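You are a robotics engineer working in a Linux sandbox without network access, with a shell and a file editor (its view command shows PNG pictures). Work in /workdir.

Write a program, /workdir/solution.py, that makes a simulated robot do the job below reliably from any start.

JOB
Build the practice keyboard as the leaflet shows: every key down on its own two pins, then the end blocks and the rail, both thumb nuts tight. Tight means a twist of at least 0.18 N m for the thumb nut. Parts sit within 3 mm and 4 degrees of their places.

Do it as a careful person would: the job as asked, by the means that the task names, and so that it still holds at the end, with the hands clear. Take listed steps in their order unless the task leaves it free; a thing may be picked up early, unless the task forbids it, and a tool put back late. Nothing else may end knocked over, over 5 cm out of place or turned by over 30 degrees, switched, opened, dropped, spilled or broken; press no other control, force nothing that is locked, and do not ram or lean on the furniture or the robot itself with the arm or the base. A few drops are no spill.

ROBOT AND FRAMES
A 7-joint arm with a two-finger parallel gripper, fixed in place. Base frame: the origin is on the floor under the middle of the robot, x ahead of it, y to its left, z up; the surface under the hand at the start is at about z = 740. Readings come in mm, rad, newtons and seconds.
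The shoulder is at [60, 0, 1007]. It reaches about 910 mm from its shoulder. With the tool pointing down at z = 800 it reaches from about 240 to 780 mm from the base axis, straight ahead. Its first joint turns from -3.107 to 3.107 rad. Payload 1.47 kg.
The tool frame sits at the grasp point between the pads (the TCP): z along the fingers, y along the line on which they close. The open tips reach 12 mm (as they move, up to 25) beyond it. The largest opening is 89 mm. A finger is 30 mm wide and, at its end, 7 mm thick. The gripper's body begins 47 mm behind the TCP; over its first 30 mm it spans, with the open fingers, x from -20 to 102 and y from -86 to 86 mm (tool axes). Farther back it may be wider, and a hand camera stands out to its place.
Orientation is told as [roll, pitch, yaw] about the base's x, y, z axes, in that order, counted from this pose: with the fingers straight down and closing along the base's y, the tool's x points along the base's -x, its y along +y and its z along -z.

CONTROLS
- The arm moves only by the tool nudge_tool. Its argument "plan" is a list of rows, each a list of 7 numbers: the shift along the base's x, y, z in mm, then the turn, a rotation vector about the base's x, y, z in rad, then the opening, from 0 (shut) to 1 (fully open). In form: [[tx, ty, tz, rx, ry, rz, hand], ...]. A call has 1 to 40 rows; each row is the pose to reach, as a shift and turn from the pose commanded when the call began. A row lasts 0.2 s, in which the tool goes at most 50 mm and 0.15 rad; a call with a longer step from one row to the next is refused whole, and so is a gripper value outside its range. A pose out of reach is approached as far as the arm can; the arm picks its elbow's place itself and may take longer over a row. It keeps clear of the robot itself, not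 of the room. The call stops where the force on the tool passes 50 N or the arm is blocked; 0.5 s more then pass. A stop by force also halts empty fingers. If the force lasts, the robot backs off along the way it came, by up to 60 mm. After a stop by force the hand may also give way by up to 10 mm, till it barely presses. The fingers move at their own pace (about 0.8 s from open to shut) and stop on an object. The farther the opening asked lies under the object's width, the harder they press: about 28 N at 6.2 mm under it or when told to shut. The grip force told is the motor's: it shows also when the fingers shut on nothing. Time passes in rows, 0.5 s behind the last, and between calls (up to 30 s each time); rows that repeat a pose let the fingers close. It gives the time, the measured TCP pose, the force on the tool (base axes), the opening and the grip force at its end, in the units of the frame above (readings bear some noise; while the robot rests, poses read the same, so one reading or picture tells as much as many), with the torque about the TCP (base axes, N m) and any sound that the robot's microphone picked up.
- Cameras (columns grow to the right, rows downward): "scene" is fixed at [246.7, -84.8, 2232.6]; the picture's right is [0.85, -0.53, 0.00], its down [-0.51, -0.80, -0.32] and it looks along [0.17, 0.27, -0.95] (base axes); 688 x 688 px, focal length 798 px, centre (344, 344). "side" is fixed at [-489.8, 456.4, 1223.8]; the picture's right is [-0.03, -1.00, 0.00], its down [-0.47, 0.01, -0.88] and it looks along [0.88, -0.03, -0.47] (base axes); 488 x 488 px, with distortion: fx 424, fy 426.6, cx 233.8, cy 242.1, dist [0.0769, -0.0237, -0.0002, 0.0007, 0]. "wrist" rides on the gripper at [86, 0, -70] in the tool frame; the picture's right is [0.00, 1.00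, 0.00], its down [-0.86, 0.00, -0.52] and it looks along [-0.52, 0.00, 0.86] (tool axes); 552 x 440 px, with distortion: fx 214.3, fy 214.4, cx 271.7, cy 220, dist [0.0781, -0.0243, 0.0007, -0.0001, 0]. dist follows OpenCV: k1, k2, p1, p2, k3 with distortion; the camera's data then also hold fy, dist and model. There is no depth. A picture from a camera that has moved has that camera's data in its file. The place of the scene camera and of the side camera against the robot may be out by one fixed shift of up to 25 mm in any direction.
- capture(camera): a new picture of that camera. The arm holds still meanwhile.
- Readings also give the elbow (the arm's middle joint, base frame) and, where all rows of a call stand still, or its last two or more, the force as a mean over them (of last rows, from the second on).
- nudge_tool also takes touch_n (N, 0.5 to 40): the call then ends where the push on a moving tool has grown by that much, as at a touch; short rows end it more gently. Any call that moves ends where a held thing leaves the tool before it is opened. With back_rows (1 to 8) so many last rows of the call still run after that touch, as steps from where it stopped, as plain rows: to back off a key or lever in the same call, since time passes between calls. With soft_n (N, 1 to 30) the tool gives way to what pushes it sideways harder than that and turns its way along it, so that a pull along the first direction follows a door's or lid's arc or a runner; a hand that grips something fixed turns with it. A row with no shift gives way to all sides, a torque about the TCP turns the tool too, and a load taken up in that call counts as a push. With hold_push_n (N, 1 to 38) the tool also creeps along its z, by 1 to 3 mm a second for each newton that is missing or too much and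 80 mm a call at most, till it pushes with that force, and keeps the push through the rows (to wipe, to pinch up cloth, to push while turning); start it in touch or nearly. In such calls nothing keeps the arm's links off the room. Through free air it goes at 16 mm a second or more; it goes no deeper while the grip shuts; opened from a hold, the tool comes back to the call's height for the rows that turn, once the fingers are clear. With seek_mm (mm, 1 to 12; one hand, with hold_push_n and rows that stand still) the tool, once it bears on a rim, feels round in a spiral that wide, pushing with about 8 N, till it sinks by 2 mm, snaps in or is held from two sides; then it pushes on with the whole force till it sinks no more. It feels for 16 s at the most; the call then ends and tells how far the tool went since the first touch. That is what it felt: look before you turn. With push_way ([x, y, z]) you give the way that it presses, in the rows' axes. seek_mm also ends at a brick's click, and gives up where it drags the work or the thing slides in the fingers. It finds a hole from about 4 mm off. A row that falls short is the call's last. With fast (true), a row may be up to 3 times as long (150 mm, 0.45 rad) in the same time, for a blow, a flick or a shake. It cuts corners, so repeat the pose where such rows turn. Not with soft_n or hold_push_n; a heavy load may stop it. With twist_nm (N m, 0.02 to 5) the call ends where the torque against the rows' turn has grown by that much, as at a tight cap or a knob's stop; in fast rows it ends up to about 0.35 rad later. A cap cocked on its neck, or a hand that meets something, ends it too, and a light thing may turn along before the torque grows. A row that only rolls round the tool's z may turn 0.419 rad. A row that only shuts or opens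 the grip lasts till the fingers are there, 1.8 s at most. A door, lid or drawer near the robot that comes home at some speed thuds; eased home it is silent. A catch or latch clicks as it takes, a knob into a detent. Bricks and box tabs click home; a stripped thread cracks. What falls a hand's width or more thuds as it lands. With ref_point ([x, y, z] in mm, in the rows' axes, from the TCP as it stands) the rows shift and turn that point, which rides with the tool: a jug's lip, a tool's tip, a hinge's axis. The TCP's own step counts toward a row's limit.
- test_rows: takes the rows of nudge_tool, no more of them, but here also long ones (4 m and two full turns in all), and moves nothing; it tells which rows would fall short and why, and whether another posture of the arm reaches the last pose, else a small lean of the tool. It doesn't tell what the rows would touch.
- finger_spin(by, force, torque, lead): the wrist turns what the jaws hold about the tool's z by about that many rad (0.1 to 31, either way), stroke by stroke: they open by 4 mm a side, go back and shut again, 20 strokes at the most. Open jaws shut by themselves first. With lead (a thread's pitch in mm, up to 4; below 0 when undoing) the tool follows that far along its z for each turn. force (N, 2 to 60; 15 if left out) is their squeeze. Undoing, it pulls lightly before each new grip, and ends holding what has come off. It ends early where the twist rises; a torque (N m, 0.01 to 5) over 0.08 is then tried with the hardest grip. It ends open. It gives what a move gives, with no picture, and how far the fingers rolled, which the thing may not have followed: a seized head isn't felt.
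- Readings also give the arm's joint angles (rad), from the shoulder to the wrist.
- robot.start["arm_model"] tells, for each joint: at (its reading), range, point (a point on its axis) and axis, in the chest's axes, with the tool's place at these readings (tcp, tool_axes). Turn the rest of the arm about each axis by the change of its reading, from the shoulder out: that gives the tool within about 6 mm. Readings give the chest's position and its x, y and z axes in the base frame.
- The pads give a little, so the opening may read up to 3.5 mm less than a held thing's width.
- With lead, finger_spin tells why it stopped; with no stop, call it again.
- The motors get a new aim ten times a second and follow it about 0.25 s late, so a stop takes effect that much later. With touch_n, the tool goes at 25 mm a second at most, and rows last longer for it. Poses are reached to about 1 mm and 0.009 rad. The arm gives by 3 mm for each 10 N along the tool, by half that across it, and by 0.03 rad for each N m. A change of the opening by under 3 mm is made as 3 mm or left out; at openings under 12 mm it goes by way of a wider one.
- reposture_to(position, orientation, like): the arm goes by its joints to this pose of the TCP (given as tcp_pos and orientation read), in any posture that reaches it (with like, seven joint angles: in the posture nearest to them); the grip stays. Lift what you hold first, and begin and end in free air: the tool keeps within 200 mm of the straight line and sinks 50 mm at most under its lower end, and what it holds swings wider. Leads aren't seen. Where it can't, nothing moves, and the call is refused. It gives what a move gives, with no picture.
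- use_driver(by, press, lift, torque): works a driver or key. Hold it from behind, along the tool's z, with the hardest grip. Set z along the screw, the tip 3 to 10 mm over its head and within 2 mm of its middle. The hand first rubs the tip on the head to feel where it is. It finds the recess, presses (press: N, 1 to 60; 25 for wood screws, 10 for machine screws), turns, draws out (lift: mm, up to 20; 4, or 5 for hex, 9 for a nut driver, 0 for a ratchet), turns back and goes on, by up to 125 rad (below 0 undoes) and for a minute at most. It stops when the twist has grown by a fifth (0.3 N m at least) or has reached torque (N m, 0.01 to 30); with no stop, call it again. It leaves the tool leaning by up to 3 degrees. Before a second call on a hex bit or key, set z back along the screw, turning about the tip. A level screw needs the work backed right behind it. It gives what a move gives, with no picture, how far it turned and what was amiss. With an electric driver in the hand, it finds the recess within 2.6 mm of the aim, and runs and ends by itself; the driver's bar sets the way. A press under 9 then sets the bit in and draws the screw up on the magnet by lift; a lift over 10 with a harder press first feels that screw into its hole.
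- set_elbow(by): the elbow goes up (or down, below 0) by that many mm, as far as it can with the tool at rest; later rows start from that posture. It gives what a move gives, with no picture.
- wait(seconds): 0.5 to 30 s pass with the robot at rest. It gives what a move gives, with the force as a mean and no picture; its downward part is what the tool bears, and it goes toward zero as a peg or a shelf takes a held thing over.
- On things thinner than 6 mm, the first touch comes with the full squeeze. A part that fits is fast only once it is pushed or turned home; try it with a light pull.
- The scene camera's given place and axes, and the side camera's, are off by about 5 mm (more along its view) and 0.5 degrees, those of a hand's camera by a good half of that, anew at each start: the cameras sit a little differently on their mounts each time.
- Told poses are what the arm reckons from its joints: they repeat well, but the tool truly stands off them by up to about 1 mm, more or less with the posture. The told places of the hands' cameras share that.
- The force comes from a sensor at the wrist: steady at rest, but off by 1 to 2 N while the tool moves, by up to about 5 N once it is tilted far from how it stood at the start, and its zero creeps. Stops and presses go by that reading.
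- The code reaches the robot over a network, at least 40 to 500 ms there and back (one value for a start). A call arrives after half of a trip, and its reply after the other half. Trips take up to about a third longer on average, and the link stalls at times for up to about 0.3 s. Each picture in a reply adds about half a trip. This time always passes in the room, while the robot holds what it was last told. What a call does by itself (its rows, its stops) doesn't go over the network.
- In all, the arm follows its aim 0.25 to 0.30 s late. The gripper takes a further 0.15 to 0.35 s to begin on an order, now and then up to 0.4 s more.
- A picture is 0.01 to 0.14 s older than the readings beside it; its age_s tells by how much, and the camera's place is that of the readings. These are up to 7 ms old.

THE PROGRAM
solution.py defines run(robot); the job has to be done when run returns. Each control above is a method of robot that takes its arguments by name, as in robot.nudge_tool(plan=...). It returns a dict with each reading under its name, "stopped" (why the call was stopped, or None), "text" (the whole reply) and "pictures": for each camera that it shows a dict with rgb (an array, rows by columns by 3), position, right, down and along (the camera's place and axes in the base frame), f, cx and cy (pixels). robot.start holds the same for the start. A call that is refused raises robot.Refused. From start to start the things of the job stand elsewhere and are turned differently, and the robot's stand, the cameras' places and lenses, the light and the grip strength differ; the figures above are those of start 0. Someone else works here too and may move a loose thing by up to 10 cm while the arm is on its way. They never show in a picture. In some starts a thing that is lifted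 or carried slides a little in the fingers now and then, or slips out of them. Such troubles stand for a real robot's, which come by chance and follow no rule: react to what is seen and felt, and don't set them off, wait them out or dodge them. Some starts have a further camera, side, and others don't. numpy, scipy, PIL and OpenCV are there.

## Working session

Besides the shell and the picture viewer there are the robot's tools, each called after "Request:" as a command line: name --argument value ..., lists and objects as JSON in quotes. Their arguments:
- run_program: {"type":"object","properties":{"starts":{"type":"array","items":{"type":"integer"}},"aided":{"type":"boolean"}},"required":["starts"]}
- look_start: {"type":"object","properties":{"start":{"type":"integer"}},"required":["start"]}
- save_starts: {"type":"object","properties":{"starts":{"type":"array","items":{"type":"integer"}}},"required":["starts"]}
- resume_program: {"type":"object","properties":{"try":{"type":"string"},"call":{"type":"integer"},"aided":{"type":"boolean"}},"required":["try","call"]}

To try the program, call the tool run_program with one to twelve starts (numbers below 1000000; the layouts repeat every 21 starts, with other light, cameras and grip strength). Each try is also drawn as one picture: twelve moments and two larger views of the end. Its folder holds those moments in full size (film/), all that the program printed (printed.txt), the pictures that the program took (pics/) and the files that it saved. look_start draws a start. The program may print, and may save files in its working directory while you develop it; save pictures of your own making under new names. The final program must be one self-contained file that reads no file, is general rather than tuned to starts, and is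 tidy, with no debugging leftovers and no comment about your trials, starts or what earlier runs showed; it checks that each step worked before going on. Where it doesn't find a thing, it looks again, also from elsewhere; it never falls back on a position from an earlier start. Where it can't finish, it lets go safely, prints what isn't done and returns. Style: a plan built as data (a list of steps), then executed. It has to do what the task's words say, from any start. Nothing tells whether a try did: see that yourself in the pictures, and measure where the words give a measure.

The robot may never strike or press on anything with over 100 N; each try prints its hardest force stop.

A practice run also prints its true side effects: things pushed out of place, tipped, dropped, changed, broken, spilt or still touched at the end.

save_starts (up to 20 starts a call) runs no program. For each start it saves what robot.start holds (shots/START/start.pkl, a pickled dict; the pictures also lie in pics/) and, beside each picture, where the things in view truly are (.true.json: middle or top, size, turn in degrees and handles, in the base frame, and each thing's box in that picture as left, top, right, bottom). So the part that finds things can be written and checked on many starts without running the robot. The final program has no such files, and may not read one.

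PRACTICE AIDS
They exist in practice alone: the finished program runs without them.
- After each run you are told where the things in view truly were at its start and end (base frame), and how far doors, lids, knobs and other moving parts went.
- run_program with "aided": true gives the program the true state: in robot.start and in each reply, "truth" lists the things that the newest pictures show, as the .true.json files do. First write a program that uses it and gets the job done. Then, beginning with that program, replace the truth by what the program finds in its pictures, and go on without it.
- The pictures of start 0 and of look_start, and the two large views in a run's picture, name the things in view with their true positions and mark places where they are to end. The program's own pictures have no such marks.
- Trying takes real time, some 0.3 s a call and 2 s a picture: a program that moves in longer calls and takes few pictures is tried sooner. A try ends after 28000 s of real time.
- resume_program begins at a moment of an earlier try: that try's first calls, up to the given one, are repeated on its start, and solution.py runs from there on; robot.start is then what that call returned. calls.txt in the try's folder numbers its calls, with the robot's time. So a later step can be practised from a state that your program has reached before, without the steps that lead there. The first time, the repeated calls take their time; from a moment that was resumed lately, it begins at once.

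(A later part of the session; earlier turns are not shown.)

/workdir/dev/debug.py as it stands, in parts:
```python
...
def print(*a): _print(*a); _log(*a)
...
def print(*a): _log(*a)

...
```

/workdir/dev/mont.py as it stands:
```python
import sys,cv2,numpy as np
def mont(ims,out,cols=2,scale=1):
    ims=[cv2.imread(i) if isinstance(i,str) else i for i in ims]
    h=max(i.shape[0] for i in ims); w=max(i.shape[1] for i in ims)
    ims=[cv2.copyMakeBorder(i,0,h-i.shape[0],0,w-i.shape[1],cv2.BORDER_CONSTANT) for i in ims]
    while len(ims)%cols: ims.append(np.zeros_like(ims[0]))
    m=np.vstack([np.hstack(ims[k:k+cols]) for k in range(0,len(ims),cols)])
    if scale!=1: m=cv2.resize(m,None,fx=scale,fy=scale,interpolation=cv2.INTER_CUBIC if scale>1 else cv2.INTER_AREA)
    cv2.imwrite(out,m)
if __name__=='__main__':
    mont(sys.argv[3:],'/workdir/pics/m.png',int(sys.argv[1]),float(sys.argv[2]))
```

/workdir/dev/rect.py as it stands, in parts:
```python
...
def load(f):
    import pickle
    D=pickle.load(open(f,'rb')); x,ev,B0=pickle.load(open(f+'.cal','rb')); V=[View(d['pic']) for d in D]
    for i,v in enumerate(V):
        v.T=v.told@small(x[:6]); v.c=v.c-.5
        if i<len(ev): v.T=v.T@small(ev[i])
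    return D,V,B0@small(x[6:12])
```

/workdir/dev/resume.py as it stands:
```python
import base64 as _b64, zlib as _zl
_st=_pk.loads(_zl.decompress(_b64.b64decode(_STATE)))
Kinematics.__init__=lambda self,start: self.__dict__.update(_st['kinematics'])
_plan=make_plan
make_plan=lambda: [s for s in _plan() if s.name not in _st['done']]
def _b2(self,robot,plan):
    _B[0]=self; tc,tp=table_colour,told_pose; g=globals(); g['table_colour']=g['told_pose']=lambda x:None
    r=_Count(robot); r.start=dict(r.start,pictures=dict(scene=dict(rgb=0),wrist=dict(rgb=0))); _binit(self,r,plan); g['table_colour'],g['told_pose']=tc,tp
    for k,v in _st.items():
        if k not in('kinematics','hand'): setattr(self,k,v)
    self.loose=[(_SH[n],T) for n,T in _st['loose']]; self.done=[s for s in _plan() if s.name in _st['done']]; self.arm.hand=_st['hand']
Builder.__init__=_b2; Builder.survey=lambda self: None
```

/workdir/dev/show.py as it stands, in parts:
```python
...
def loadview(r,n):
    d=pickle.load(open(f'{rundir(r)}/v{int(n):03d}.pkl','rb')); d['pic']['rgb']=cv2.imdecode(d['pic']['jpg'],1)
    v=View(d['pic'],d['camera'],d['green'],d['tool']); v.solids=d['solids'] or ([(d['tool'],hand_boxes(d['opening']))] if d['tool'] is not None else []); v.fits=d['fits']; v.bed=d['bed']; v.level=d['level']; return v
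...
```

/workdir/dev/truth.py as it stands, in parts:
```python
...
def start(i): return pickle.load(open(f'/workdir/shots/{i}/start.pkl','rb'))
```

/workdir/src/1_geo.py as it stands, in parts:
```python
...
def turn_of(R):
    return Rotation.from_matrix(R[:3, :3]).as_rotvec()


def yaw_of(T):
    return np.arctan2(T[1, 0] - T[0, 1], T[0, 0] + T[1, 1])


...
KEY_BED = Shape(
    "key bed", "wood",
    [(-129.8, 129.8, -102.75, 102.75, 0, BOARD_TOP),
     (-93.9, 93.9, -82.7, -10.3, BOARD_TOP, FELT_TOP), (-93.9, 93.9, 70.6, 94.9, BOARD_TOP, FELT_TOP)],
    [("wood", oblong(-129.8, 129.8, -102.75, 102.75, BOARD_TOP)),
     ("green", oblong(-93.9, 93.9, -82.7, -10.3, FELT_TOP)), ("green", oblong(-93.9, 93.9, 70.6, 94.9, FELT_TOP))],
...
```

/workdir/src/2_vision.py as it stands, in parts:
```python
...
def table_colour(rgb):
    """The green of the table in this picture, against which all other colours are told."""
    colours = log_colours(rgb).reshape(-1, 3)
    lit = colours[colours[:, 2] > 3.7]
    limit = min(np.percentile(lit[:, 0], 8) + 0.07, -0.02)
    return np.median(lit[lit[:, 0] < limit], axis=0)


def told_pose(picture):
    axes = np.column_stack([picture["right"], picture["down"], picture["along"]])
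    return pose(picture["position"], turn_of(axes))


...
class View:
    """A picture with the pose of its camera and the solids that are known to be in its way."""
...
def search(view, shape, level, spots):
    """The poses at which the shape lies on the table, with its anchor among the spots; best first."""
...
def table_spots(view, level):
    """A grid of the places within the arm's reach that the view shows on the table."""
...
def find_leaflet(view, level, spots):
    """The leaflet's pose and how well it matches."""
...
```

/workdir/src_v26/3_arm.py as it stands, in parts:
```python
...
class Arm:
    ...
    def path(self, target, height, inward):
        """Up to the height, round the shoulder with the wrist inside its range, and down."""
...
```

```bash
cd /workdir && sed -n 760,1030p src/4_build.py
```

```text
            if crowding(grip.tool, grip.opening) < CROWDED:
                return grip, True
        return self.reaching_grip(shape, T, rest, crowding), False

    def pick(self, shape):
        """Takes a part of this shape in the grip that it is fitted with."""
        for _ in range(3):
            self.map_relief(False)
            T, view = self.locate(shape)
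            grip, handy = self.best_grip(shape, T, UPRIGHT, view)
            self.take(grip)
            if handy:
                return
            self.loose.insert(0, (shape, self.put_down()))
            self.astray = None
        raise Trouble("it can't be taken in the grip that it is fitted with")

    def retrieve(self, step):
        """Sets the part that has gone astray upright on the table; or tells that it is on its pins after all."""
        shape = step.shape
        if step.doubts < MOST_DOUBTS and self.on_bed(self.astray[1]):
            self.arm.aim_jaws(FULL_OPENING)
            self.travel(self.over(self.bed @ step.seat @ grip_on(shape)))
            if self.seen_in_place(step):
                self.astray = shape, self.bed @ step.seat
                return True
        for _ in range(7):
            T, view = self.find_astray()
            proud = np.clip((T - self.bed @ step.seat)[2, 3], 0, step.engaged - step.seat[2, 3] + 1.5)
            on_pins = raised(self.bed @ step.seat, proud)
            if step.doubts < MOST_DOUBTS and min(shape.distance(way, on_pins) for way in shape.ways(T)) < 4:
                return True
            self.map_relief(True)
            rest, T, on_table = shape.nearest_rest(T, self.level)
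            if shape.propped(T, on_table):
                grip = self.reaching_grip(shape, T, rest, lambda tool, opening: 0)
            elif rest is UPRIGHT:
                self.loose.insert(0, (shape, on_table))
                self.astray = None
                return False
            else:
                grip, _ = self.best_grip(shape, on_table, rest, view)
            self.take(grip)
            T = self.put_down()
            if grip.rest is shape.standing:
                for grip in islice(self.handy_grips(shape, T, grip.rest), 1):
                    self.take(grip)
                    self.put_down()
        raise Trouble("it can't be set upright")

    # ------------------------------------------------------------------ fitting

    def tool_for(self, step, height):
        """The tool's pose that has the held part over its seat with its underside at this height."""
        return self.bed @ raised(step.seat, height - step.seat[2, 3]) @ inv(self.held.sitting)

    def held_height(self):
        """How high over the bed the held part's underside is, at the higher of its holes."""
        holes = [(0, y, 0) for y in self.held.shape.holes]
        return apply(inv(self.bed) @ self.arm.tool @ self.held.sitting, holes)[:, 2].max()

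    def hover(self, step, height):
        """Holds the part over its seat, and measures the part and the bed in one picture."""
        for _ in range(6):
            target = self.tool_for(step, height)
            if apart(target, self.arm.aim) > 8:
                self.travel(self.tool_for(step, STUD_TOP + 14))
                target = self.arm.aim
            elif not self.arm.feel_to(target, 6):
                raise Trouble("something is in its way over the key bed")
            view, measured = self.held_view()
            if not measured:
                raise Trouble("it is not to be seen between the fingers")
            if not self.measure_bed(view):
                self.find_bed()
            elif self.held_height() < height + 8 and apart(self.tool_for(step, height), target) < 8:
                return
        raise Trouble("the key bed does not stay where it is")

    def lower(self, step):
        """Lowers the held part on its pins as far as the fingers can go; where it meets a pin, it tries beside."""
        shape = step.shape
        step.seat = min((way for way in shape.ways(step.seat) if tilt_of(way) < 0.1),
                        key=lambda seat: abs(self.kinematics.polar(self.bed @ seat @ HOLD)[3]))
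        hover = step.pin_top + 4
        holes = np.array([(0, y, 0) for y in shape.holes])
        for k in range(12):
            self.hover(step, hover)
            sitting = self.held.sitting
            if tilt_of(grip_on(shape) @ sitting) > 0.1:
                raise Trouble("it has turned in the fingers")
            radius = 0.6 * np.sqrt(k)
            aside = flat(radius * np.sin(2.4 * k), radius * np.cos(2.4 * k), 0, 0.002 * radius * (k % 3 - 1))
            target = self.tool_for(step, hover) @ sitting @ aside @ inv(sitting)
            self.arm.settle(target, apply(sitting, holes), (0.4, 0.5)[:len(holes)])
            tips = apply(inv(sitting), finger_tips(self.arm.opening))[:, 2].min()
            lowest = max(step.seat[2, 3] + 1, step.under_fingers + 1.5 - tips)
            enough = max(step.engaged, lowest + 2.5)
            unhindered = self.arm.feel_to(raised(self.arm.aim, lowest - self.held_height()), 4.5, 1.2)
            threadless = shape is THUMB_NUT and unhindered
            if self.held_height() < enough and not threadless:
                self.held_view()
                if self.held_height() < enough + 1:
                    return
            self.arm.move(raised(self.arm.aim, hover - apply(inv(self.bed) @ self.arm.tool, sitting[:3, 3])[2]), step=4)
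            if threadless:
                raise Trouble("it does not meet the thread")
        raise Trouble("it does not go on to its pins")

    def tighten(self):
        """Spins the nut between the jaws down till it has twice stood up to the twist."""
        firm = 0
        for torque in NUT_TORQUES:
            self.arm.note(self.robot.finger_spin(by=31, torque=torque, lead=NUT_PITCH))
            firm = firm + 1 if "torque asked for" in (self.arm.reply["stopped"] or "") else 0
            if firm == 2:
                return
        raise Trouble("it does not get tight")

    def let_go(self):
        self.arm.jaws(self.arm.opening + 6)
        self.arm.move(raised(self.arm.aim, 20), step=10)
        self.arm.aim_jaws(FULL_OPENING)
        self.arm.rise_to(self.skyline + HEADROOM)

    def touch(self, surface, forces=(5,)):
        """Presses on a level surface with the shut fingers, harder while it stands proud; gives by how much it does."""
        tool = surface @ pose((0, 0, tip_depth(0))) @ HOLD
        self.arm.aim_jaws(0)
        self.travel(self.over(tool))
        self.arm.move(raised(tool, 30), step=12)
        for force in forces:
            self.arm.feel_to(raised(tool, -7), force, 3)
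            proud = (self.arm.tool - tool)[2, 3]
            if proud < 1.5:
                break
        self.arm.move(raised(tool, 30), self.over(tool), step=20)
        return proud

    def press_home(self, step):
        """Presses the part down; gives how high it then stands over its seat."""
        return self.touch(self.bed @ step.seat @ pose((0, 0, max(box[5] for box in step.shape.boxes))), (5, 15))

    def seen_in_place(self, step):
        """Whether the wrist camera shows the step's part in its seat."""
        view = self.wrist_view()
        view.solids.append((self.bed @ step.seat, grown(step.shape.boxes, 1)))
        if not self.measure_bed(view):
            return False
        view.solids.pop()
        seat = self.bed @ step.seat
        T, share = refine(view, step.shape, seat, IN_SEAT)
        holes = [(0, y, 0) for y in step.shape.holes]
        miss = norm((apply(T, holes) - apply(seat, holes))[:, :2], axis=1).max()
        return miss < 2.5 and share > (0.45 if top_match(view, step.shape, T) > 0.42 else 0.8)

    def fit(self, step):
        self.lower(step)
        self.held, self.astray = None, (step.shape, self.bed @ step.seat)
        if step.shape is THUMB_NUT:
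            self.tighten()
        self.let_go()
        if not self.seen_in_place(step):
            raise Trouble("it is not seen in its seat")

    def resume_tightening(self, step):
        """Takes up a nut again that is on its stud."""
        tool = self.bed @ step.seat @ grip_on(THUMB_NUT)
        tool[2, 3] += max((self.astray[1] - self.bed @ step.seat)[2, 3], 0)
        self.arm.aim_jaws(THUMB_NUT.width + PLAY)
        self.travel(self.over(tool))
        if not self.arm.feel_to(tool, 6):
            raise Trouble("the fingers met something on their way down")
        self.tighten()
        self.let_go()

    def recover(self):
        """After a trouble: frees the hand and takes it up out of the way."""
        if self.held:
            self.arm.jaws(0)
            if self.arm.opening > 6:
                self.arm.rise_to(self.skyline + HEADROOM, 10)
                self.put_down()
                return
            shape, T = self.held.shape, self.arm.tool @ self.held.sitting
            self.held, self.astray = None, (shape, levelled(T, self.level))
        self.arm.jaws(min(self.arm.opening + PLAY, FULL_OPENING))
        self.arm.rise_to(self.skyline + HEADROOM, 15)

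    def carry_out(self, step):
        """Fits a part, or goes on with the one that has gone astray, and checks by touch that it is down."""
        if not (self.astray and self.retrieve(step)):
            self.pick(step.shape)
            step.doubts = 0
            self.fit(step)
        elif step.shape is THUMB_NUT:
            self.resume_tightening(step)
        proud = self.press_home(step)
        if abs(proud) > 2.6:
            step.doubts += 1 if proud > 0 else MOST_DOUBTS
            raise Trouble("it is not felt down in its seat")
        self.astray = None
        self.done.append(step)

    def persist(self, name, job):
        """Does the job, with new tries after troubles; tells whether it is done."""
        for attempt in range(12):
            try:
                if attempt:
                    self.recover()
                job()
                return True
            except (Trouble, self.robot.Refused) as trouble:
                print(f"{name}: {trouble}")
        return False

    def let_down(self):
        """Lowers what is in the hand till it rests on whatever is under it, and lets go."""
        if self.held:
            hanging = apply(self.arm.tool, self.carried_points())[:, 2].min() - self.level
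            self.arm.feel_to(raised(self.arm.aim, -hanging - 5), 4)
            self.held = None
        self.recover()

    def withdraw(self):
        """Puts down what may still be in the hand, and leaves the hand open and high over the work."""
        for job in (self.recover, self.recover, self.let_down, self.recover):
            try:
                job()
                self.arm.aim_jaws(FULL_OPENING)
                self.arm.rise_to(self.skyline + HEADROOM + 40)
                return
            except (Trouble, self.robot.Refused) as trouble:
                print(f"withdrawal: {trouble}")


def key_step(name, shape, x, under_fingers):
    seat = flat(x, REAR_PIN_Y - (shape.half_length - 12), FELT_TOP)
    return Step(f"key {name}", shape, seat, REAR_PIN_TOP, FRONT_PIN_TOP - 4.5, under_fingers)


def make_plan():
    """The leaflet's steps, in its order."""
    keys_top, black_top, blocks_top = FELT_TOP + 20, FELT_TOP + 31.2, BOARD_TOP + END_BLOCK.height
    rail_top = blocks_top + RAIL.height
    white = zip(WHITE_KEYS.values(), WHITE_X)
    black = zip(("C", "D", "F", "G", "A"), BLACK_X)
    sides = (("left", -STUD_X), ("right", STUD_X))
    return [
        *(key_step(key.name, key, x, keys_top if key.name in ("F", "high C") else FELT_TOP) for key, x in white),
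        *(key_step(f"{name} sharp", BLACK_KEY, x, keys_top) for name, x in black),
        *(Step(f"{side} end block", END_BLOCK, flat(x, -0.3, BOARD_TOP), STUD_TOP, DOWEL_TOP - 6, keys_top)
          for side, x in sides),
        Step("rail", RAIL, flat(0, STUD_Y, blocks_top, np.pi / 2), STUD_TOP, STUD_TOP - 16, black_top),
        *(Step(f"{side} thumb nut", THUMB_NUT, flat(x, STUD_Y, rail_top), STUD_TOP, THREAD_TOP + 2.5, rail_top)
          for side, x in sides),
    ]


def run(robot):
    plan = make_plan()
    builder = Builder(robot, plan)
    if builder.persist("survey", builder.survey):
        for step in plan:
            if not builder.persist(step.name, lambda: builder.carry_out(step)):
                break
    builder.withdraw()
    left = [step.name for step in plan if step not in builder.done]
    print("Not done: " + ", ".join(left) if left else "The keyboard is built.")
```

```bash
cd /workdir && cat dev/show.py dev/debug.py dev/build.py && ls dev && ls runs | tail -20 && ls runs/026_start29 | head -30
```

```text
import sys,pickle,glob; sys.path.insert(0,'/workdir/dev')
exec(''.join(open(f).read() for f in sorted(glob.glob('/workdir/src/*.py'))))
from mont import mont
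SH={s.name:s for s in [*WHITE_KEYS.values(),BLACK_KEY,END_BLOCK,RAIL,THUMB_NUT,KEY_BED]}
def rundir(r): r,_,s=str(r).partition('_'); return glob.glob(f'/workdir/runs/{int(r):03d}_start{s or "*"}')[0]
def loadview(r,n):
    d=pickle.load(open(f'{rundir(r)}/v{int(n):03d}.pkl','rb')); d['pic']['rgb']=cv2.imdecode(d['pic']['jpg'],1)
    v=View(d['pic'],d['camera'],d['green'],d['tool']); v.solids=d['solids'] or ([(d['tool'],hand_boxes(d['opening']))] if d['tool'] is not None else []); v.fits=d['fits']; v.bed=d['bed']; v.level=d['level']; return v
def draw(v,fits=None,s=1.5):
    im=cv2.resize(v.image.astype(np.uint8)[:,:,::-1],None,fx=s,fy=s,interpolation=cv2.INTER_CUBIC)
    for who,name,T,share in ({(f[0],f[1]):f for f in sorted(v.fits,key=lambda f:f[3])}.values() if fits is None else fits):
        if name not in SH: continue
        sh=SH[name]; keep=v.solids; v.solids=keep[:1] if sh is not KEY_BED else keep
        P,uv,n,c=trace(v,sh,T,2.5); v.solids=keep; e=np.abs(((v.project(apply(T,P))-uv)*n).sum(1))
        for p,k in zip(v.project(apply(T,P)),e): cv2.circle(im,tuple(np.round(((p+.5)*s-.5)*8).astype(int)),6,(255,255,0) if k<.8 else (255,0,255),-1,cv2.LINE_AA,3)
    return im
if __name__=='__main__':
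    r=sys.argv[1]; ns=sys.argv[2:]; mont([draw(loadview(r,n),s=1.5 if len(ns)<5 else 1.1) for n in ns],'/workdir/pics/m.png',2 if len(ns)<5 else 3)
def rect(v,T,x0,x1,y0,y1,z,s=10,gain=1,gamma=1):
    xs,ys=np.meshgrid(np.arange(x0,x1,1/s)+.5/s,np.arange(y1,y0,-1/s)-.5/s)
    uv=v.project(apply(T,np.dstack([xs,ys,np.full(xs.shape,z)]).reshape(-1,3))).reshape(*xs.shape,2).astype(np.float32)
    im=cv2.remap(v.image,uv,None,cv2.INTER_CUBIC); return np.clip(255*(np.maximum(im,0)*gain/255)**gamma,0,255).astype(np.uint8)[:,:,::-1].copy()
def lastfit(v,name): return max((f for f in v.fits if f[1]==name),key=lambda f:f[3])[2]


# ---- development patches (not part of the final program)
import pickle as _pk, os as _os, sys as _sys, time as _time
_N=[0]; _LOG=open('log.txt','w'); _print=print
def _log(*a): _print(*a,file=_LOG,flush=True)
def print(*a): _print(*a); _log(*a)
_adjust=adjust
def adjust(views,shape,arrange,spread,reaches):
    T,x,share=_adjust(views,shape,arrange,spread,reaches)
    f=_sys._getframe(1)
    while f.f_code.co_name in('refine','<listcomp>','<genexpr>','<lambda>'): f=f.f_back
    who=f.f_code.co_name
    v=views[0]
    _log('      fit',getattr(v,'n',-1),who,shape.name,np.round(x,2).tolist(),round(share,2))
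    v.__dict__.setdefault('fits',[]).append((who,shape.name,T,share))
    _dump(v)
    return T,x,share
def _dump(v):
    if hasattr(v,'n'):
        B=_B[0]; held=getattr(B,'held',None)
        _pk.dump(dict(pic=v.pic,camera=v.camera,tool=v.tool,green=v.green,solids=v.solids,fits=getattr(v,'fits',[]),bed=getattr(B,'bed',None),level=getattr(B,'level',None),held=held and (held.shape.name,held.sitting),opening=B.arm.opening),open(f'v{v.n:03d}.pkl','wb'))
_init=View.__init__
def _vinit(self,picture,camera,green,tool=None):
    _init(self,picture,camera,green,tool); _N[0]+=1; self.n=_N[0]; self.green=green
    self.pic={k:v for k,v in picture.items() if k!='rgb'}; self.pic['jpg']=cv2.imencode('.jpg',picture['rgb'],[cv2.IMWRITE_JPEG_QUALITY,97,cv2.IMWRITE_JPEG_SAMPLING_FACTOR,0x111111])[1]; _dump(self)
    f=_sys._getframe(2); _log('    view',self.n,f.f_code.co_name,'t',_B[0].arm.reply['clock'],'call',_C[0])
View.__init__=_vinit
_C=[0]
class _Count:
    def __init__(s,r): s.r=r; s.start=r.start; s.Refused=r.Refused
    def __getattr__(s,n):
        def f(**k): _C[0]+=1; return getattr(s.r,n)(**k)
        return f
_B=[None]; _binit=Builder.__init__
def _b(self,robot,plan): _B[0]=self; _binit(self,_Count(robot),plan)
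Builder.__init__=_b
_note=Arm.note
def _n(self,r):
    _note(self,r)
    std=('clock','tcp_pos','orientation','ft_','gripper_w','finger_f','joint','elbow','chest','mean force','stopped','stops so far')
    extra=[l for l in r['text'].split('\n') if not l.startswith(std)]
    if r['stopped'] or extra: _log('      !',r['clock'],'call',_C[0],[n for n in [_sys._getframe(k).f_code.co_name for k in (2,3,4)] if n[0]!='_'][:2],(r['stopped'] or '').replace('the force on the tool changed by as much as was asked','touch').split('; the commanded')[0],extra,np.round(r['tcp_pos'],1),r['ft_force'],r['gripper_width'])
Arm.note=_n
_ti=Trouble.__init__
def _t(self,*a): _ti(self,*a); _log('      TROUBLE',a,_B[0].arm.reply['clock'] if _B[0] else '','call',_C[0])
Trouble.__init__=_t
_settle=Arm.settle
def _s(self,target,spots,within):
    c=_C[0]; _settle(self,target,spots,within); _log('      settle',_C[0]-c,np.round((apply(self.tool,spots)-apply(target,spots))[:,:2],2).tolist())
Arm.settle=_s
_SH={s.name:s for s in [*WHITE_KEYS.values(),BLACK_KEY,END_BLOCK,RAIL,THUMB_NUT]}
_co=Builder.carry_out
_LAST=[None]
def _c(self,step):
    if _LAST[0] is step: return _co(self,step)
    _LAST[0]=step
    _log('== step',step.name,'call',_C[0],'t',self.arm.reply['clock'],'real',round(_time.time()-_T0))
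    st={k:getattr(self,k) for k in('green','scene_camera','mount','level','bed','leaflet','table','free','ever_free','kinematics')}
    st['kinematics']=st['kinematics'].__dict__; st['loose']=[(s.name,T) for s,T in self.loose]; st['done']=[d.name for d in self.done]; st['hand']=self.arm.hand
    _pk.dump(st,open(f'state{_C[0]}.pkl','wb'))
    return _co(self,step)
Builder.carry_out=_c; _T0=_time.time()
_tr=Builder.travel
def _t2(self,target):
    c=_C[0]; _tr(self,target); q=self.kinematics.solve(self.arm.aim,self.arm.joints[6])
    _log('      travel',_C[0]-c,np.round(self.kinematics.polar(target),2).tolist(),'dq',None if q is None else np.round(self.arm.joints-q,1).tolist())
Builder.travel=_t2
_rp=Arm.reposture
def _r2(self,j):
    q=self.joints; r=_rp(self,j); _log('      reposture'+('' if r else ' NOTE REFUSED'),np.round(q,1).tolist(),np.round(j,1).tolist(),np.round(self.joints,1).tolist()); return r
Arm.reposture=_r2
_ft=Arm.feel_to
def _f2(self,*a,**k):
    r=_ft(self,*a,**k); B=_B[0]
    if _sys._getframe(1).f_code.co_name=='lower': _log('      reached',round(B.held_height(),1),'k',_sys._getframe(1).f_locals['k'],'of',round(_sys._getframe(1).f_locals['enough']-2.5,1))
    return r
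Arm.feel_to=_f2
_mh=Builder.measure_held
def _m2(self,view):
    g=self.held.sitting; r=_mh(self,view); d=inv(g)@self.held.sitting
    if norm(d[:3,3])>1.5 or norm(turn_of(d))>0.02: _log('      SLID',np.round(d[:3,3],1).tolist(),np.round(turn_of(d),3).tolist(),'opening',self.arm.opening,'view',view.n)
    if not r: _log('      NOTE not measured',view.n)
    return r
Builder.measure_held=_m2
def print(*a): _log(*a)

_fa=Hunt.best_about
def _fa2(self,near):
    t=_time.time(); sc,T=_fa(self,near); B=_B[0]; clues,shape,level=self.clues,self.shape,self.level
    _pk.dump(dict(views=[c.view.n for c in clues],shape=shape.name,near=near,level=level,ever_free=B.ever_free,bed=B.bed,table=B.table,leaflet=B.leaflet,loose=[(s.name,P) for s,P in B.loose],done=[(d.shape.name,d.seat) for d in B.done],T=T,score=sc),open(f'f{clues[0].view.n:03d}.pkl','wb'))
    _log('      NOTE found',clues[0].view.n,shape.name,round(sc,2),np.round(T[:3,3]-(0,0,level)).tolist(),'up',np.round(T[2,:3],2).tolist(),'yaw',round(float(np.degrees(np.arctan2(T[1,1],T[0,1])))),'s',round(_time.time()-t))
    return sc,T
Hunt.best_about=_fa2
Builder_take=Builder.take
def _tk(self,g):
    k=[i for i,r in enumerate([*g.shape.lying,g.shape.standing]) if r is g.rest]
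    if self.astray: _log('      NOTE take for rest',k,np.round(self.kinematics.polar(g.tool),2).tolist(),round(g.width,1))
    Builder_take(self,g)
Builder.take=_tk

_tc=Builder.touch
def _tc2(self,s,*a):
    p=_tc(self,s,*a)
    if not a: _log('      NOTE touch error',round(p,1),'level',round(self.level,1))
    return p
Builder.touch=_tc2
_ph=Builder.press_home
def _ph2(self,step):
    p=_ph(self,step); _log('   seat',step.name,*_SEAT,round(p,1)); return p
Builder.press_home=_ph2
_SEAT=[0,0]; _rf=refine
def refine(view,shape,T,spread,*a):
    R,share=_rf(view,shape,T,spread,*a)
    if spread is IN_SEAT: h=[(0,y,0) for y in shape.holes]; _SEAT[:]=round(norm((apply(R,h)-apply(T,h))[:,:2],axis=1).max(),2),round(share,2)
    return R,share

_ts=Builder.take_stock
def _ts2(self,scene):
    _ts(self,scene); n=[s.name for s,_ in self.loose]
    _log('      '+('stock' if len(n)==18 and len(set(n))==12 else 'NOTE stock '+' '.join(sorted(x[:6] for x in n))),len(n))
Builder.take_stock=_ts2
import sys,glob,pickle,base64,zlib
s=''.join(open(f).read() for f in sorted(glob.glob('/workdir/src/*.py')))
for a in sys.argv[1:]:
    if ':' in a:   # resume:RUN:CALL
        _,r,c=a.split(':'); r,_,st=r.partition('_'); d=glob.glob(f'/workdir/runs/{int(r):03d}_start{st or "*"}')[0]
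        s+=f"\n_STATE={base64.b64encode(zlib.compress(open(f'{d}/state{c}.pkl','rb').read()))!r}\n_C[0]={c}\n"+open('/workdir/dev/resume.py').read()
    else: s+=open(f'/workdir/dev/{a}.py').read()
open('/workdir/solution.py','w').write(s)
compile(s,'s','exec')
build.py
colors.py
d16.pkl
d16.pkl.cal
debug.py
ed.py
ends.py
find.py
fit_bed.py
fit_parts.py
fit_pins.py
mont.py
nospin.py
notes.sh
rect.py
refind.py
rep.py
resume.py
short.py
show.py
t_detect.py
t_far.py
truth.py
x_an.py
x_arm.py
x_drop.py
x_post.py
x_probe.py
x_rep.py
x_servo.py
x_topple.py
x_vis.py
023_start19
023_start20
024_start4
024_start8
024_start9
025_start14
025_start4
025_start8
026_start21
026_start22
026_start23
026_start24
026_start25
026_start26
026_start27
026_start28
026_start29
026_start30
026_start31
026_start32
calls.txt
film
film.png
log.txt
pics
printed.txt
solution.py
state119.pkl
state21.pkl
v001.pkl
v002.pkl
v003.pkl
v004.pkl
v005.pkl
v006.pkl
v007.pkl
v008.pkl
v009.pkl
v010.pkl
v011.pkl
v012.pkl
v013.pkl
v014.pkl
v015.pkl
v016.pkl
v017.pkl
v018.pkl
v019.pkl
v020.pkl
v021.pkl
```

```bash
cd /workdir && cat > /tmp/c1.py <<'E'
import sys; sys.path.insert(0,'/workdir/dev')
from show import *
def classmap(v):
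    cols={'green':(60,140,60),'ivory':(255,255,255),'wood':(120,190,230),'flank':(40,110,150),'red':(0,0,255),'black':(30,30,30),'mahogany':(130,0,130),'brass':(0,230,255)}
    return np.clip(sum(v.chance[n][...,None]*np.array(c) for n,c in cols.items())+ (1-sum(v.chance[n] for n in cols))[...,None]*np.array((255,120,0)),0,255).astype(np.uint8)
if __name__=='__main__':
    ims=[]
    for n in sys.argv[2:]:
        v=loadview(sys.argv[1],n); print(n,v.green if hasattr(v,'green') else '', table_colour(v.image))
        ims+=[v.image.astype(np.uint8)[...,::-1].copy(),classmap(v)]
    mont(ims,'/workdir/pics/m.png',2)
E
python3 /tmp/c1.py 26_29 1 8; head -60 runs/026_start29/log.txt | cut -c1-200
```

```text
1  [-0.21868992 -0.1983571   4.6320367 ]
8  [-0.2186675  -0.20083046  4.598077  ]
    view 1 survey t 0.0 call 1
      reposture [1.6, -0.8, -1.1, 2.1, -0.7, 1.5, -2.4] [1.0, -0.3, -0.7, 2.1, -0.4, 1.4, -2.7] [1.0, -0.3, -0.6, 2.1, -0.3, 1.4, -2.7]
      reposture [1.0, -0.3, -0.6, 2.1, -0.3, 1.4, -2.7] [0.3, -0.3, -0.1, 2.1, -0.0, 1.3, -3.0] [0.3, -0.3, -0.2, 2.1, -0.0, 1.3, -3.0]
      travel 1 [0.28, 517.76, 864.33, -2.27, -0.0, 0.0] dq [0.1, 0.0, -0.1, -0.0, 0.0, 0.0, -0.0]
    view 2 calibrate_wrist t 8.4 call 5
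      fit 2 spot_bed key bed [-0.98, 1.52, 1.78, 0.25, -0.27, -6.61] 0.46
      fit 2 spot_bed key bed [0.05, 7.36, 3.41, -0.2, 1.13, -4.19] 0.32
      travel 1 [0.2, 525.68, 863.13, -1.35, -0.0, 0.45] dq [0.1, 0.0, -0.1, -0.0, 0.0, 0.0, -0.0]
    view 3 calibrate_wrist t 15.9 call 7
      fit 3 spot_bed key bed [1.39, 0.46, 1.36, 0.13, -0.04, 4.54] 0.96
      travel 1 [0.3, 513.28, 862.91, -0.37, -0.0, -0.1] dq [0.3, 0.0, -0.3, 0.0, 0.1, 0.0, -0.1]
    view 4 calibrate_wrist t 20.6 call 9
      fit 4 spot_bed key bed [-1.33, -2.88, 2.09, 0.23, -0.26, 2.68] 0.94
      travel 1 [0.3, 462.19, 866.47, 0.42, -0.0, 0.4] dq [0.3, -0.0, -0.3, -0.0, -0.0, 0.0, 0.0]
    view 5 calibrate_wrist t 25.0 call 11
      travel 1 [0.24, 488.95, 866.43, 1.26, -0.0, 0.0] dq [0.3, 0.0, -0.3, 0.0, 0.1, 0.0, -0.1]
    view 6 calibrate_wrist t 31.4 call 13
      fit 6 spot_bed key bed [1.47, 4.88, 2.88, 0.27, -0.18, -0.24] 0.93
      travel 1 [0.32, 502.69, 866.01, 2.34, -0.0, 0.45] dq [0.4, 0.0, -0.5, 0.0, 0.2, -0.0, -0.2]
    view 7 calibrate_wrist t 36.1 call 15
      fit 7 spot_bed key bed [-3.75, -3.4, 1.78, 0.19, -0.17, 1.48] 0.88
      fit 3 calibrate_wrist key bed [0.04, 0.16, 0.0, 0.06, -0.06, 0.06, 0.03, 0.05, -0.09, -0.1] 0.9
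      travel 1 [0.26, 512.45, 874.34, 0.26, -0.0, 0.0] dq [0.2, 0.0, -0.2, -0.0, 0.1, 0.0, -0.0]
      ! 48.1 call 18 ['feel_to', 'touch'] stopped in row 13: touch [] [554.9 134.6 779.4] [0.1, 0.2, 0.2] 0.0
      NOTE touch error 0.7 level 739.3
      fit 1 survey key bed [4.21, -2.92, -3.98, -0.97, -0.73, 6.85] 0.5
      fit 1 name_white_key C [-0.61, -0.49, 0.08, -0.03, -0.0, 3.08] 0.4
      fit 1 name_white_key D [-1.66, -0.27, 0.09, -0.04, -0.0, -0.02] 0.41
      fit 1 name_white_key E [-1.22, -0.38, 0.03, -0.01, -0.01, 1.51] 0.4
      fit 1 name_white_key F [-0.05, -0.62, 0.23, -0.1, -0.02, 3.75] 0.41
      fit 1 name_white_key G [-0.48, -0.48, 0.1, -0.04, -0.01, 2.75] 0.4
      fit 1 name_white_key A [-0.99, -0.27, 0.06, -0.02, -0.0, 1.28] 0.38
      fit 1 name_white_key B [-0.99, -0.38, 0.09, -0.04, -0.01, 1.57] 0.39
      fit 1 name_white_key high C [-0.18, -0.94, 0.08, -0.03, -0.0, 5.19] 0.43
      fit 1 name_white_key C [-0.59, -0.13, 0.24, -0.1, -0.01, -0.66] 0.77
      fit 1 name_white_key D [-0.81, -0.13, 0.22, -0.09, -0.01, -1.21] 0.79
      fit 1 name_white_key E [-0.54, -0.1, 0.24, -0.08, -0.02, -0.58] 0.9
      fit 1 name_white_key F [-0.63, -0.11, 0.23, -0.07, -0.02, -0.89] 0.76
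      fit 1 name_white_key G [-0.91, -0.12, 0.22, -0.08, -0.01, -1.49] 0.74
      fit 1 name_white_key A [-1.53, -0.15, 0.23, -0.1, -0.0, -2.7] 0.84
      fit 1 name_white_key B [-0.39, -0.09, 0.27, -0.08, -0.03, -0.43] 0.9
      fit 1 name_white_key high C [-5.24, -0.21, 0.14, -0.06, -0.01, -0.71] 0.67
      fit 1 name_white_key C [-0.52, -0.38, -0.04, 0.0, 0.01, -0.52] 0.82
      fit 1 name_white_key D [-0.74, -0.41, 0.03, -0.0, 0.01, -0.99] 0.81
      fit 1 name_white_key E [-0.68, -0.4, 0.07, -0.01, 0.0, -0.87] 0.95
      fit 1 name_white_key F [-0.53, -0.4, 0.1, 0.0, -0.01, -0.49] 0.79
      fit 1 name_white_key G [-0.75, -0.42, 0.1, 0.0, -0.01, -0.93] 0.83
      fit 1 name_white_key A [-0.92, -0.41, 0.09, -0.01, -0.01, -1.27] 0.81
      fit 1 name_white_key B [-0.61, -0.4, 0.15, -0.01, -0.02, -0.65] 0.95
      fit 1 name_white_key high C [-5.7, -0.45, 0.15, -0.01, -0.02, -0.76] 0.81
      fit 1 name_white_key C [0.74, -0.25, 0.36, -0.04, 0.04, 0.45] 0.95
      fit 1 name_white_key D [2.7, -0.21, 0.31, -0.03, 0.0, 3.82] 0.74
      fit 1 name_white_key E [0.78, -0.26, 0.32, -0.03, 0.02, 0.52] 0.81
      fit 1 name_white_key F [0.56, -0.24, 0.38, -0.03, 0.05, 0.25] 0.95
      fit 1 name_white_key G [1.99, -0.27, 0.4, -0.04, 0.01, 2.63] 0.84
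      fit 1 name_white_key A [1.28, -0.27, 0.37, -0.04, 0.01, 1.44] 0.78
      fit 1 name_white_key B [0.99, -0.27, 0.43, -0.04, 0.04, 0.86] 0.8
      fit 1 name_white_key high C [5.25, -0.3, 0.2, -0.04, -0.01, 0.77] 0.72
      fit 1 name_white_key C [1.01, -0.18, 0.43, 0.04, 0.03, 0.6] 0.97
      fit 1 name_white_key D [2.55, -0.1, 0.32, 0.04, 0.02, 4.09] 0.77
```

View /workdir/pics/m.png

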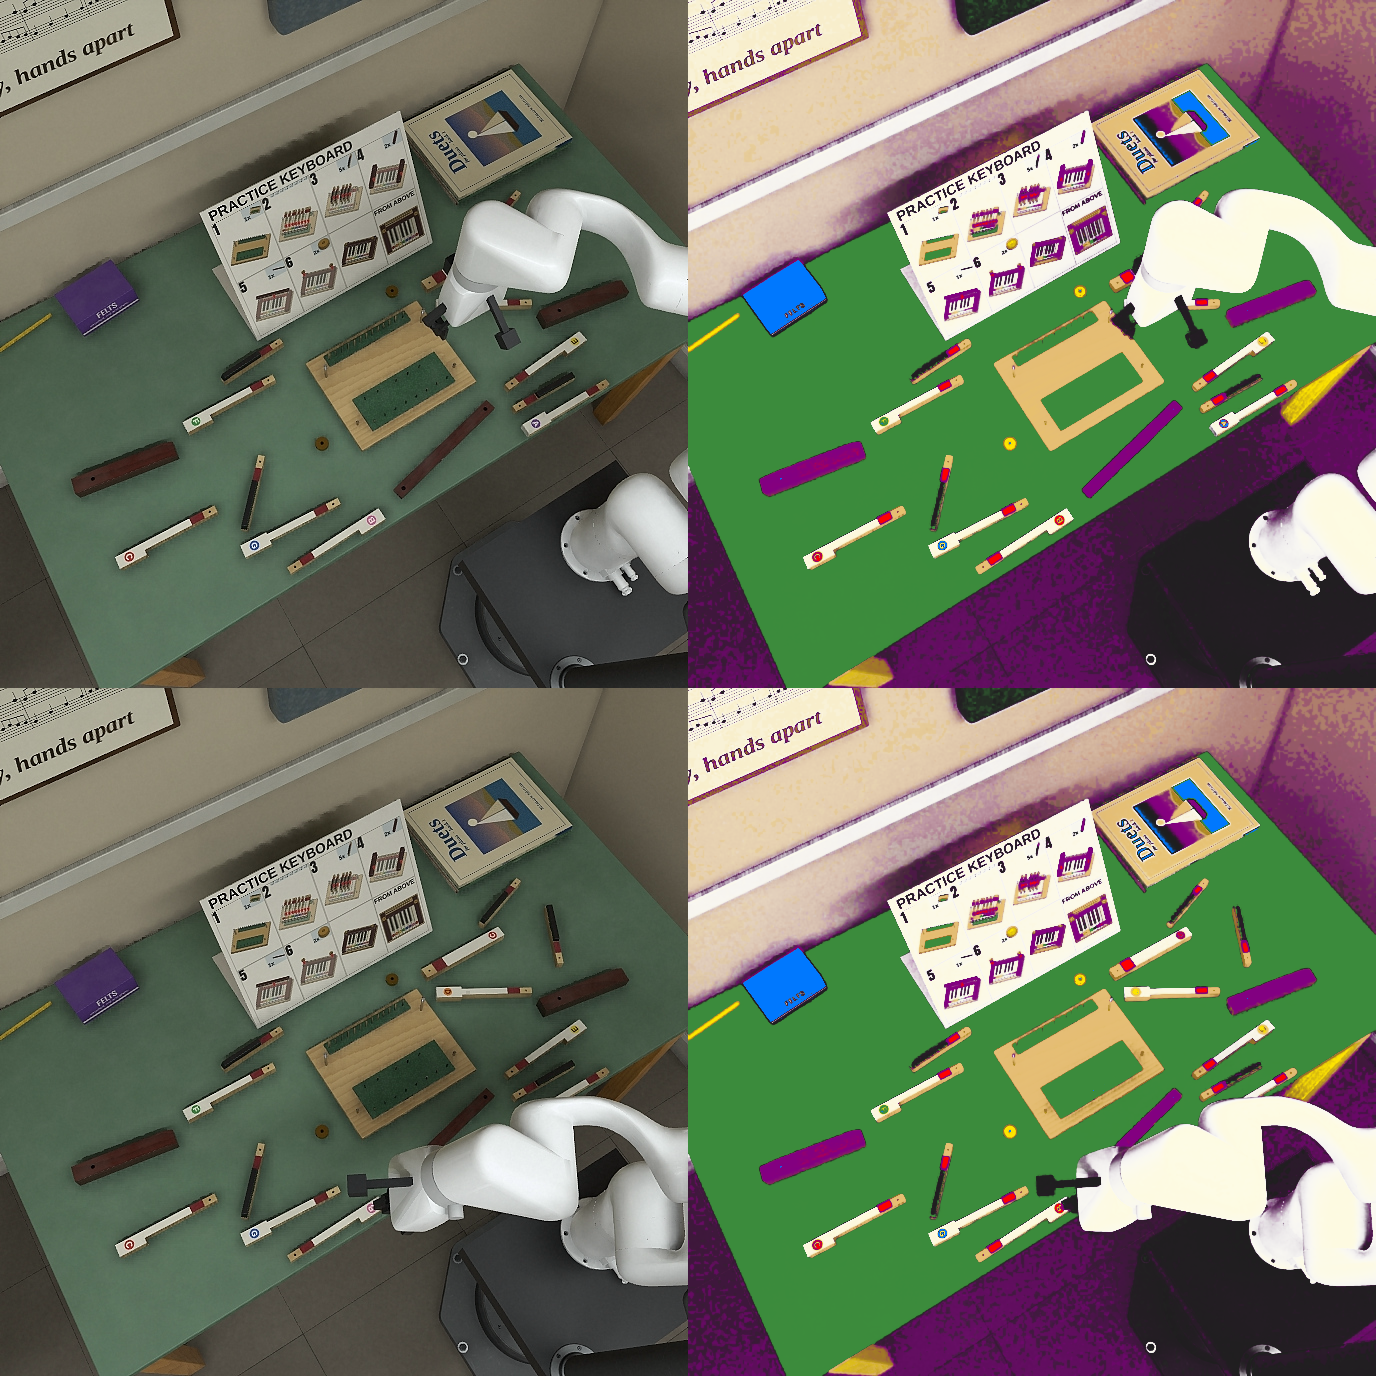

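```bash
cd /workdir && cat > /tmp/c2.py <<'E'
import sys; sys.path.insert(0,'/workdir/dev')
from show import *
import json
st=pickle.load(open('shots/29/start.pkl','rb')); p=st['pictures']['scene']
t=json.load(open(glob.glob('shots/29/**/*scene.true.json',recursive=True)[0]))
print(str(t)[:900])
v=View(p,told_pose(p),table_colour(p['rgb']))
tb=table_spots(v,740)
for s,T in search(v,KEY_BED,740,tb): print('bed',s,T[:3,3],np.degrees(yaw_of(T)))
s,T=find_leaflet(v,740,tb[(tb%24==8).all(1)]); print('leaf',s,T[:3,3],np.degrees(yaw_of(T)))
v=loadview('26_29',1); v.camera=told_pose(v.pic)
for s,T in search(v,KEY_BED,740,tb): print('bed',s,T[:3,3],np.degrees(yaw_of(T)))
v=loadview('26_29',8); print(v.bed[:3,3],np.degrees(yaw_of(v.bed))); d=v.camera@inv(told_pose(v.pic)); print(v.camera[:3,3]-v.pic['position'],turn_of(d))
E
python3 /tmp/c2.py; grep -h "survey key bed" runs/02[3-6]*/log.txt
```

```text
{'time_s': 0.0, 'things': [{'name': 'key bed', 'centre': [524.0, 135.0, 776.0], 'size': [260.0, 206.0, 72.0], 'yaw': -90.0, 'tilt': 0, 'foot_top_z': [740.0, 812.0], 'box': [306, 301, 476, 452]}, {'name': 'red dot piano key', 'centre': [465.0, 640.0, 750.0], 'size': [22.0, 190.0, 20.0], 'yaw': 177.0, 'tilt': 0, 'foot_top_z': [740.0, 760.0], 'box': [115, 506, 219, 570]}, {'name': 'orange dot piano key', 'centre': [550.0, -104.0, 750.0], 'size': [22.0, 190.0, 20.0], 'yaw': 150.0, 'tilt': 0, 'foot_top_z': [740.0, 760.0], 'box': [435, 299, 532, 310]}, {'name': 'yellow dot piano key', 'centre': [384.0, -132.0, 750.0], 'size': [22.0, 190.0, 20.0], 'yaw': 4.0, 'tilt': 0, 'foot_top_z': [740.0, 760.0], 'box': [503, 332, 587, 393]}, {'name': 'green dot piano key', 'centre': [628.0, 427.0, 750.0], 'size': [22.0, 190.0, 20.0], 'yaw': 179.0, 'tilt': 0, 'foot_top_z': [740.0, 760.0], 'box': [183,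 375, 2
bed 0.9150104993497731 [514.66805709 127.16369016 740.        ] -94.17873754798094
leaf 0.9035713274473441 [718.61084127  99.25252503 740.        ] -89.6778699931654
      fit 2 survey key bed [3.65, 1.2, 1.98, -0.68, -0.12, -0.19] 0.91
      fit 1 survey key bed [5.07, -0.02, -11.56, -0.09, 0.78, -0.27] 0.9
      fit 2 survey key bed [-0.16, -0.0, -0.26, -0.54, 0.33, 0.26] 0.96
      fit 2 survey key bed [1.84, 1.27, -1.29, 0.24, -0.05, -0.12] 0.99
      fit 1 survey key bed [2.07, 1.11, -3.96, 0.08, -0.49, -0.85] 0.97
      fit 2 survey key bed [1.04, 0.67, -0.32, -0.04, -0.35, -0.8] 0.95
      fit 2 survey key bed [1.95, 1.88, -8.28, -0.56, -0.57, -0.1] 0.93
      fit 2 survey key bed [3.94, -0.34, 3.83, 0.41, -0.4, 0.09] 0.96
      fit 2 survey key bed [-0.52, -0.81, 3.97, -0.47, -0.2, -3.52] 0.96
      fit 2 survey key bed [0.09, 0.08, -0.35, -0.54, 0.37, 0.16] 0.96
      fit 2 survey key bed [3.39, 2.72, -8.27, -0.57, -0.56, 0.05] 0.92
      fit 2 survey key bed [3.94, -0.26, 3.85, 0.38, -0.4, 0.08] 0.96
      fit 2 survey key bed [-2.07, -0.05, 5.6, -0.12, 0.56, 1.3] 1.0
      fit 2 survey key bed [3.32, -0.32, 2.7, -0.62, -0.53, -0.44] 0.91
      fit 2 survey key bed [0.81, 0.55, 0.69, 0.08, -0.26, -0.39] 1.0
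      fit 1 survey key bed [-1.6, 0.94, 1.39, 0.56, -0.15, 0.08] 1.0
      fit 2 survey key bed [2.94, 1.08, 1.4, -0.26, -0.45, -1.5] 0.93
      fit 2 survey key bed [3.04, -0.39, 4.28, 0.22, -0.57, 0.81] 1.0
      fit 1 survey key bed [2.91, 0.6, -2.81, -0.56, -0.1, 0.68] 0.95
      fit 1 survey key bed [2.06, 1.19, 4.51, 0.64, -0.64, -0.75] 1.0
      fit 1 survey key bed [4.21, -2.92, -3.98, -0.97, -0.73, 6.85] 0.5
      fit 1 survey key bed [1.16, -0.39, 3.83, -0.07, 0.24, -0.04] 0.99
      fit 1 survey key bed [3.87, 2.24, -7.62, 0.03, 0.75, -1.36] 0.91
      fit 1 survey key bed [3.17, -1.09, 0.12, -0.24, 1.07, -0.88] 0.99Traceback (most recent call last):
  File "/tmp/c2.py", line 11, in <module>
    v=loadview('26_29',1); v.camera=told_pose(v.pic)
                                              ^^^^^
AttributeError: 'View' object has no attribute 'pic'
```

```bash
cd /workdir && sed -i "s/v.fits=d\['fits'\];/v.fits=d['fits']; v.pic=d['pic'];/" dev/show.py && cat > /tmp/c2.py <<'E'
import sys; sys.path.insert(0,'/workdir/dev')
from show import *
v=loadview('26_29',1); cam=v.camera
for name,c in(('told',told_pose(v.pic)),('cal',cam)):
    v.camera=c; tb=table_spots(v,740); print(name,len(tb),v.camera[:3,3]-v.pic['position'],turn_of(c@inv(told_pose(v.pic))))
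    for s,T in search(v,KEY_BED,740,tb): print('bed',s,T[:3,3],np.degrees(yaw_of(T)))
    s,T=find_leaflet(v,740,tb[(tb%24==8).all(1)]); print('leaf',s,T[:3,3],np.degrees(yaw_of(T)))
v=loadview('26_29',8); print(v.bed[:3,3],np.degrees(yaw_of(v.bed))); d=v.camera@inv(told_pose(v.pic)); print(v.camera[:3,3]-v.pic['position'],turn_of(d))
E
python3 /tmp/c2.py; cat dev/truth.py dev/t_detect.py
```

```text
told 60953 [0. 0. 0.] [-1.07803559e-17 -4.72724352e-17 -2.56958966e-17]
bed 0.8489759053330788 [575.45078201 132.80578097 740.        ] 94.31791084263394
leaf 0.9045323754650255 [718.5157765   99.44768107 740.        ] -89.77467524366112
cal 64762 [ 986.22450149 -748.24580125   -5.97127476] [-0.0147295  -0.01200078 -3.14136681]
bed 0.9694392153417725 [583.20755172 130.53489945 740.        ] 90.82852875214569
leaf 0.7071264665753701 [315.33918789 -92.87137034 740.        ] -39.899285257500985
[524.58102562 133.84687783 740.04136013] -89.63115016254727
[ 986.22450149 -748.24580125   -5.97127476] [-0.0147295  -0.01200078 -3.14136681]
import json,glob,pickle,numpy as np
def things(i):
    seen=set();th=[]
    for f in sorted(glob.glob(f'/workdir/shots/{i}/pics/*.true.json')):
        for t in json.load(open(f))['things']:
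            k=(t['name'],tuple(t['centre']))
            if k not in seen: seen.add(k); th.append(t)
    return th
def start(i): return pickle.load(open(f'/workdir/shots/{i}/start.pkl','rb'))
import sys,time; sys.path.insert(0,'/workdir/dev')
exec(open('/workdir/src/1_geo.py').read()+open('/workdir/src/2_vision.py').read())
from truth import *
from mont import mont
import colors
NM={'red':'C','ora':'D','yel':'E','gre':'F','blu':'G','pur':'A','pin':'B','wid':'high C','bla':'black key','end':'end block','key':'key bed'}
ims=[];dots={}
for i in map(int,sys.argv[1:]):
    s=start(i);p=s['pictures']['scene'];t0=time.time()
    v=View(p,colors.trueview(i,'scene')[0].T,table_colour(p['rgb']))
    g=lattice(np.arange(-300,1100,4),np.arange(-1100,1100,4));r=norm(g-(60,0),axis=1);g=g[(r<950)&(r>180)]
    gr=g[v.chance_at('green',np.c_[g,np.full(len(g),740)])>.9]
    im=p['rgb'][:,:,::-1].copy();o=[];th=things(i)
    m=(v.chance['green']>.8).astype(np.uint8);m=cv2.morphologyEx(m,cv2.MORPH_OPEN,np.ones((7,7)));n,l,st,_=cv2.connectedComponentsWithStats(m)
    big=np.isin(l,[k for k in range(1,n) if st[k,4]>.15*st[1:,4].max()]);hull=cv2.convexHull(np.argwhere(big)[:,::-1].astype(np.int32));m=cv2.fillConvexPoly(np.zeros(m.shape,np.float32),hull,1)
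    g=g[sample(m,v.project(np.c_[g,np.full(len(g),740)]))>.5]
    for sh in (KEY_BED,WHITE_KEY,BLACK_KEY,END_BLOCK,RAIL,THUMB_NUT):
        hits=search(v,sh,740,g,.8);o.append(sh.name[0])
        for sc,T in hits:
            k=name_white_key(v,T) if sh is WHITE_KEY else sh
            near=min(th,key=lambda t:norm(np.array(t['centre'][:2])-T[:2,3]));d=norm(np.array(near['centre'][:2])-T[:2,3])
            bad=sh not in(RAIL,THUMB_NUT) and (NM[near['name'][:3]]!=k.name or d>20)
            if bad or sc<.87: o.append('%.2f'%sc+('!%s/%s/%d'%(k.name[:6],near['name'][:3],d) if bad else ''))
            else:o.append('.')
            if sh is WHITE_KEY and d<10:
                kk=WHITE_KEYS.get(NM[near['name'][:3]])
                if kk: x=kk.dot[0];dots.setdefault(kk.name,[]).append(sample(v.colours,v.project(apply(T,np.array(disc(x,-73,20,6)+disc(x,-73,20,4))))).mean(0))
            for b in k.boxes: cv2.polylines(im,[v.project(apply(T,oblong(*b[:4],b[5]))).round().astype(np.int32)],True,(0,0,255) if bad else (255,255,0))
    sc,L=find_leaflet(v,740,g[(g%24==(12,4)).all(1)]);o.append('leaf %.2f'%sc)
    cv2.polylines(im,[v.project(apply(L,[(-212,0,0),(212,0,0),(212,152,260),(-212,152,260)])).round().astype(np.int32)],True,(255,0,255),2)
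    print(i,''.join(x if x=='.' else ' '+x for x in o),'t%.1f'%(time.time()-t0));ims.append(im)
for k,d in dots.items():d=np.array(d)-(.22,.13,0);h=np.degrees(np.arctan2(d[:,1],d[:,0]));print(k,np.percentile(h,[10,50,90]).round(),end=' ')
mont(ims[:12],'/workdir/pics/m.png',4,.6)
```

Request:
save_starts --starts '[100,101,102,103,104,105,106,107,108,109,110,111,112,113,114,115,116,117,118,119]'

```text
shots/100: start.pkl, pics/000_scene.true.json, pics/000_wrist.true.json, pics/000_side.true.json
shots/101: start.pkl, pics/000_scene.true.json, pics/000_wrist.true.json, pics/000_side.true.json
shots/102: start.pkl, pics/000_scene.true.json, pics/000_wrist.true.json, pics/000_side.true.json
shots/103: start.pkl, pics/000_scene.true.json, pics/000_wrist.true.json, pics/000_side.true.json
shots/104: start.pkl, pics/000_scene.true.json, pics/000_wrist.true.json, pics/000_side.true.json
shots/105: start.pkl, pics/000_scene.true.json, pics/000_wrist.true.json, pics/000_side.true.json
shots/106: start.pkl, pics/000_scene.true.json, pics/000_wrist.true.json, pics/000_side.true.json
shots/107: start.pkl, pics/000_scene.true.json, pics/000_wrist.true.json, pics/000_side.true.json
shots/108: start.pkl, pics/000_scene.true.json, pics/000_wrist.true.json, pics/000_side.true.json
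shots/109: start.pkl, pics/000_scene.true.json, pics/000_wrist.true.json, pics/000_side.true.json
shots/110: start.pkl, pics/000_scene.true.json, pics/000_wrist.true.json, pics/000_side.true.json
shots/111: start.pkl, pics/000_scene.true.json, pics/000_wrist.true.json, pics/000_side.true.json
shots/112: start.pkl, pics/000_scene.true.json, pics/000_wrist.true.json, pics/000_side.true.json
shots/113: start.pkl, pics/000_scene.true.json, pics/000_wrist.true.json, pics/000_side.true.json
shots/114: start.pkl, pics/000_scene.true.json, pics/000_wrist.true.json, pics/000_side.true.json
shots/115: start.pkl, pics/000_scene.true.json, pics/000_wrist.true.json, pics/000_side.true.json
shots/116: start.pkl, pics/000_scene.true.json, pics/000_wrist.true.json, pics/000_side.true.json
shots/117: start.pkl, pics/000_scene.true.json, pics/000_wrist.true.json, pics/000_side.true.json
shots/118: start.pkl, pics/000_scene.true.json, pics/000_wrist.true.json, pics/000_side.true.json
shots/119: start.pkl, pics/000_scene.true.json, pics/000_wrist.true.json, pics/000_side.true.json
```

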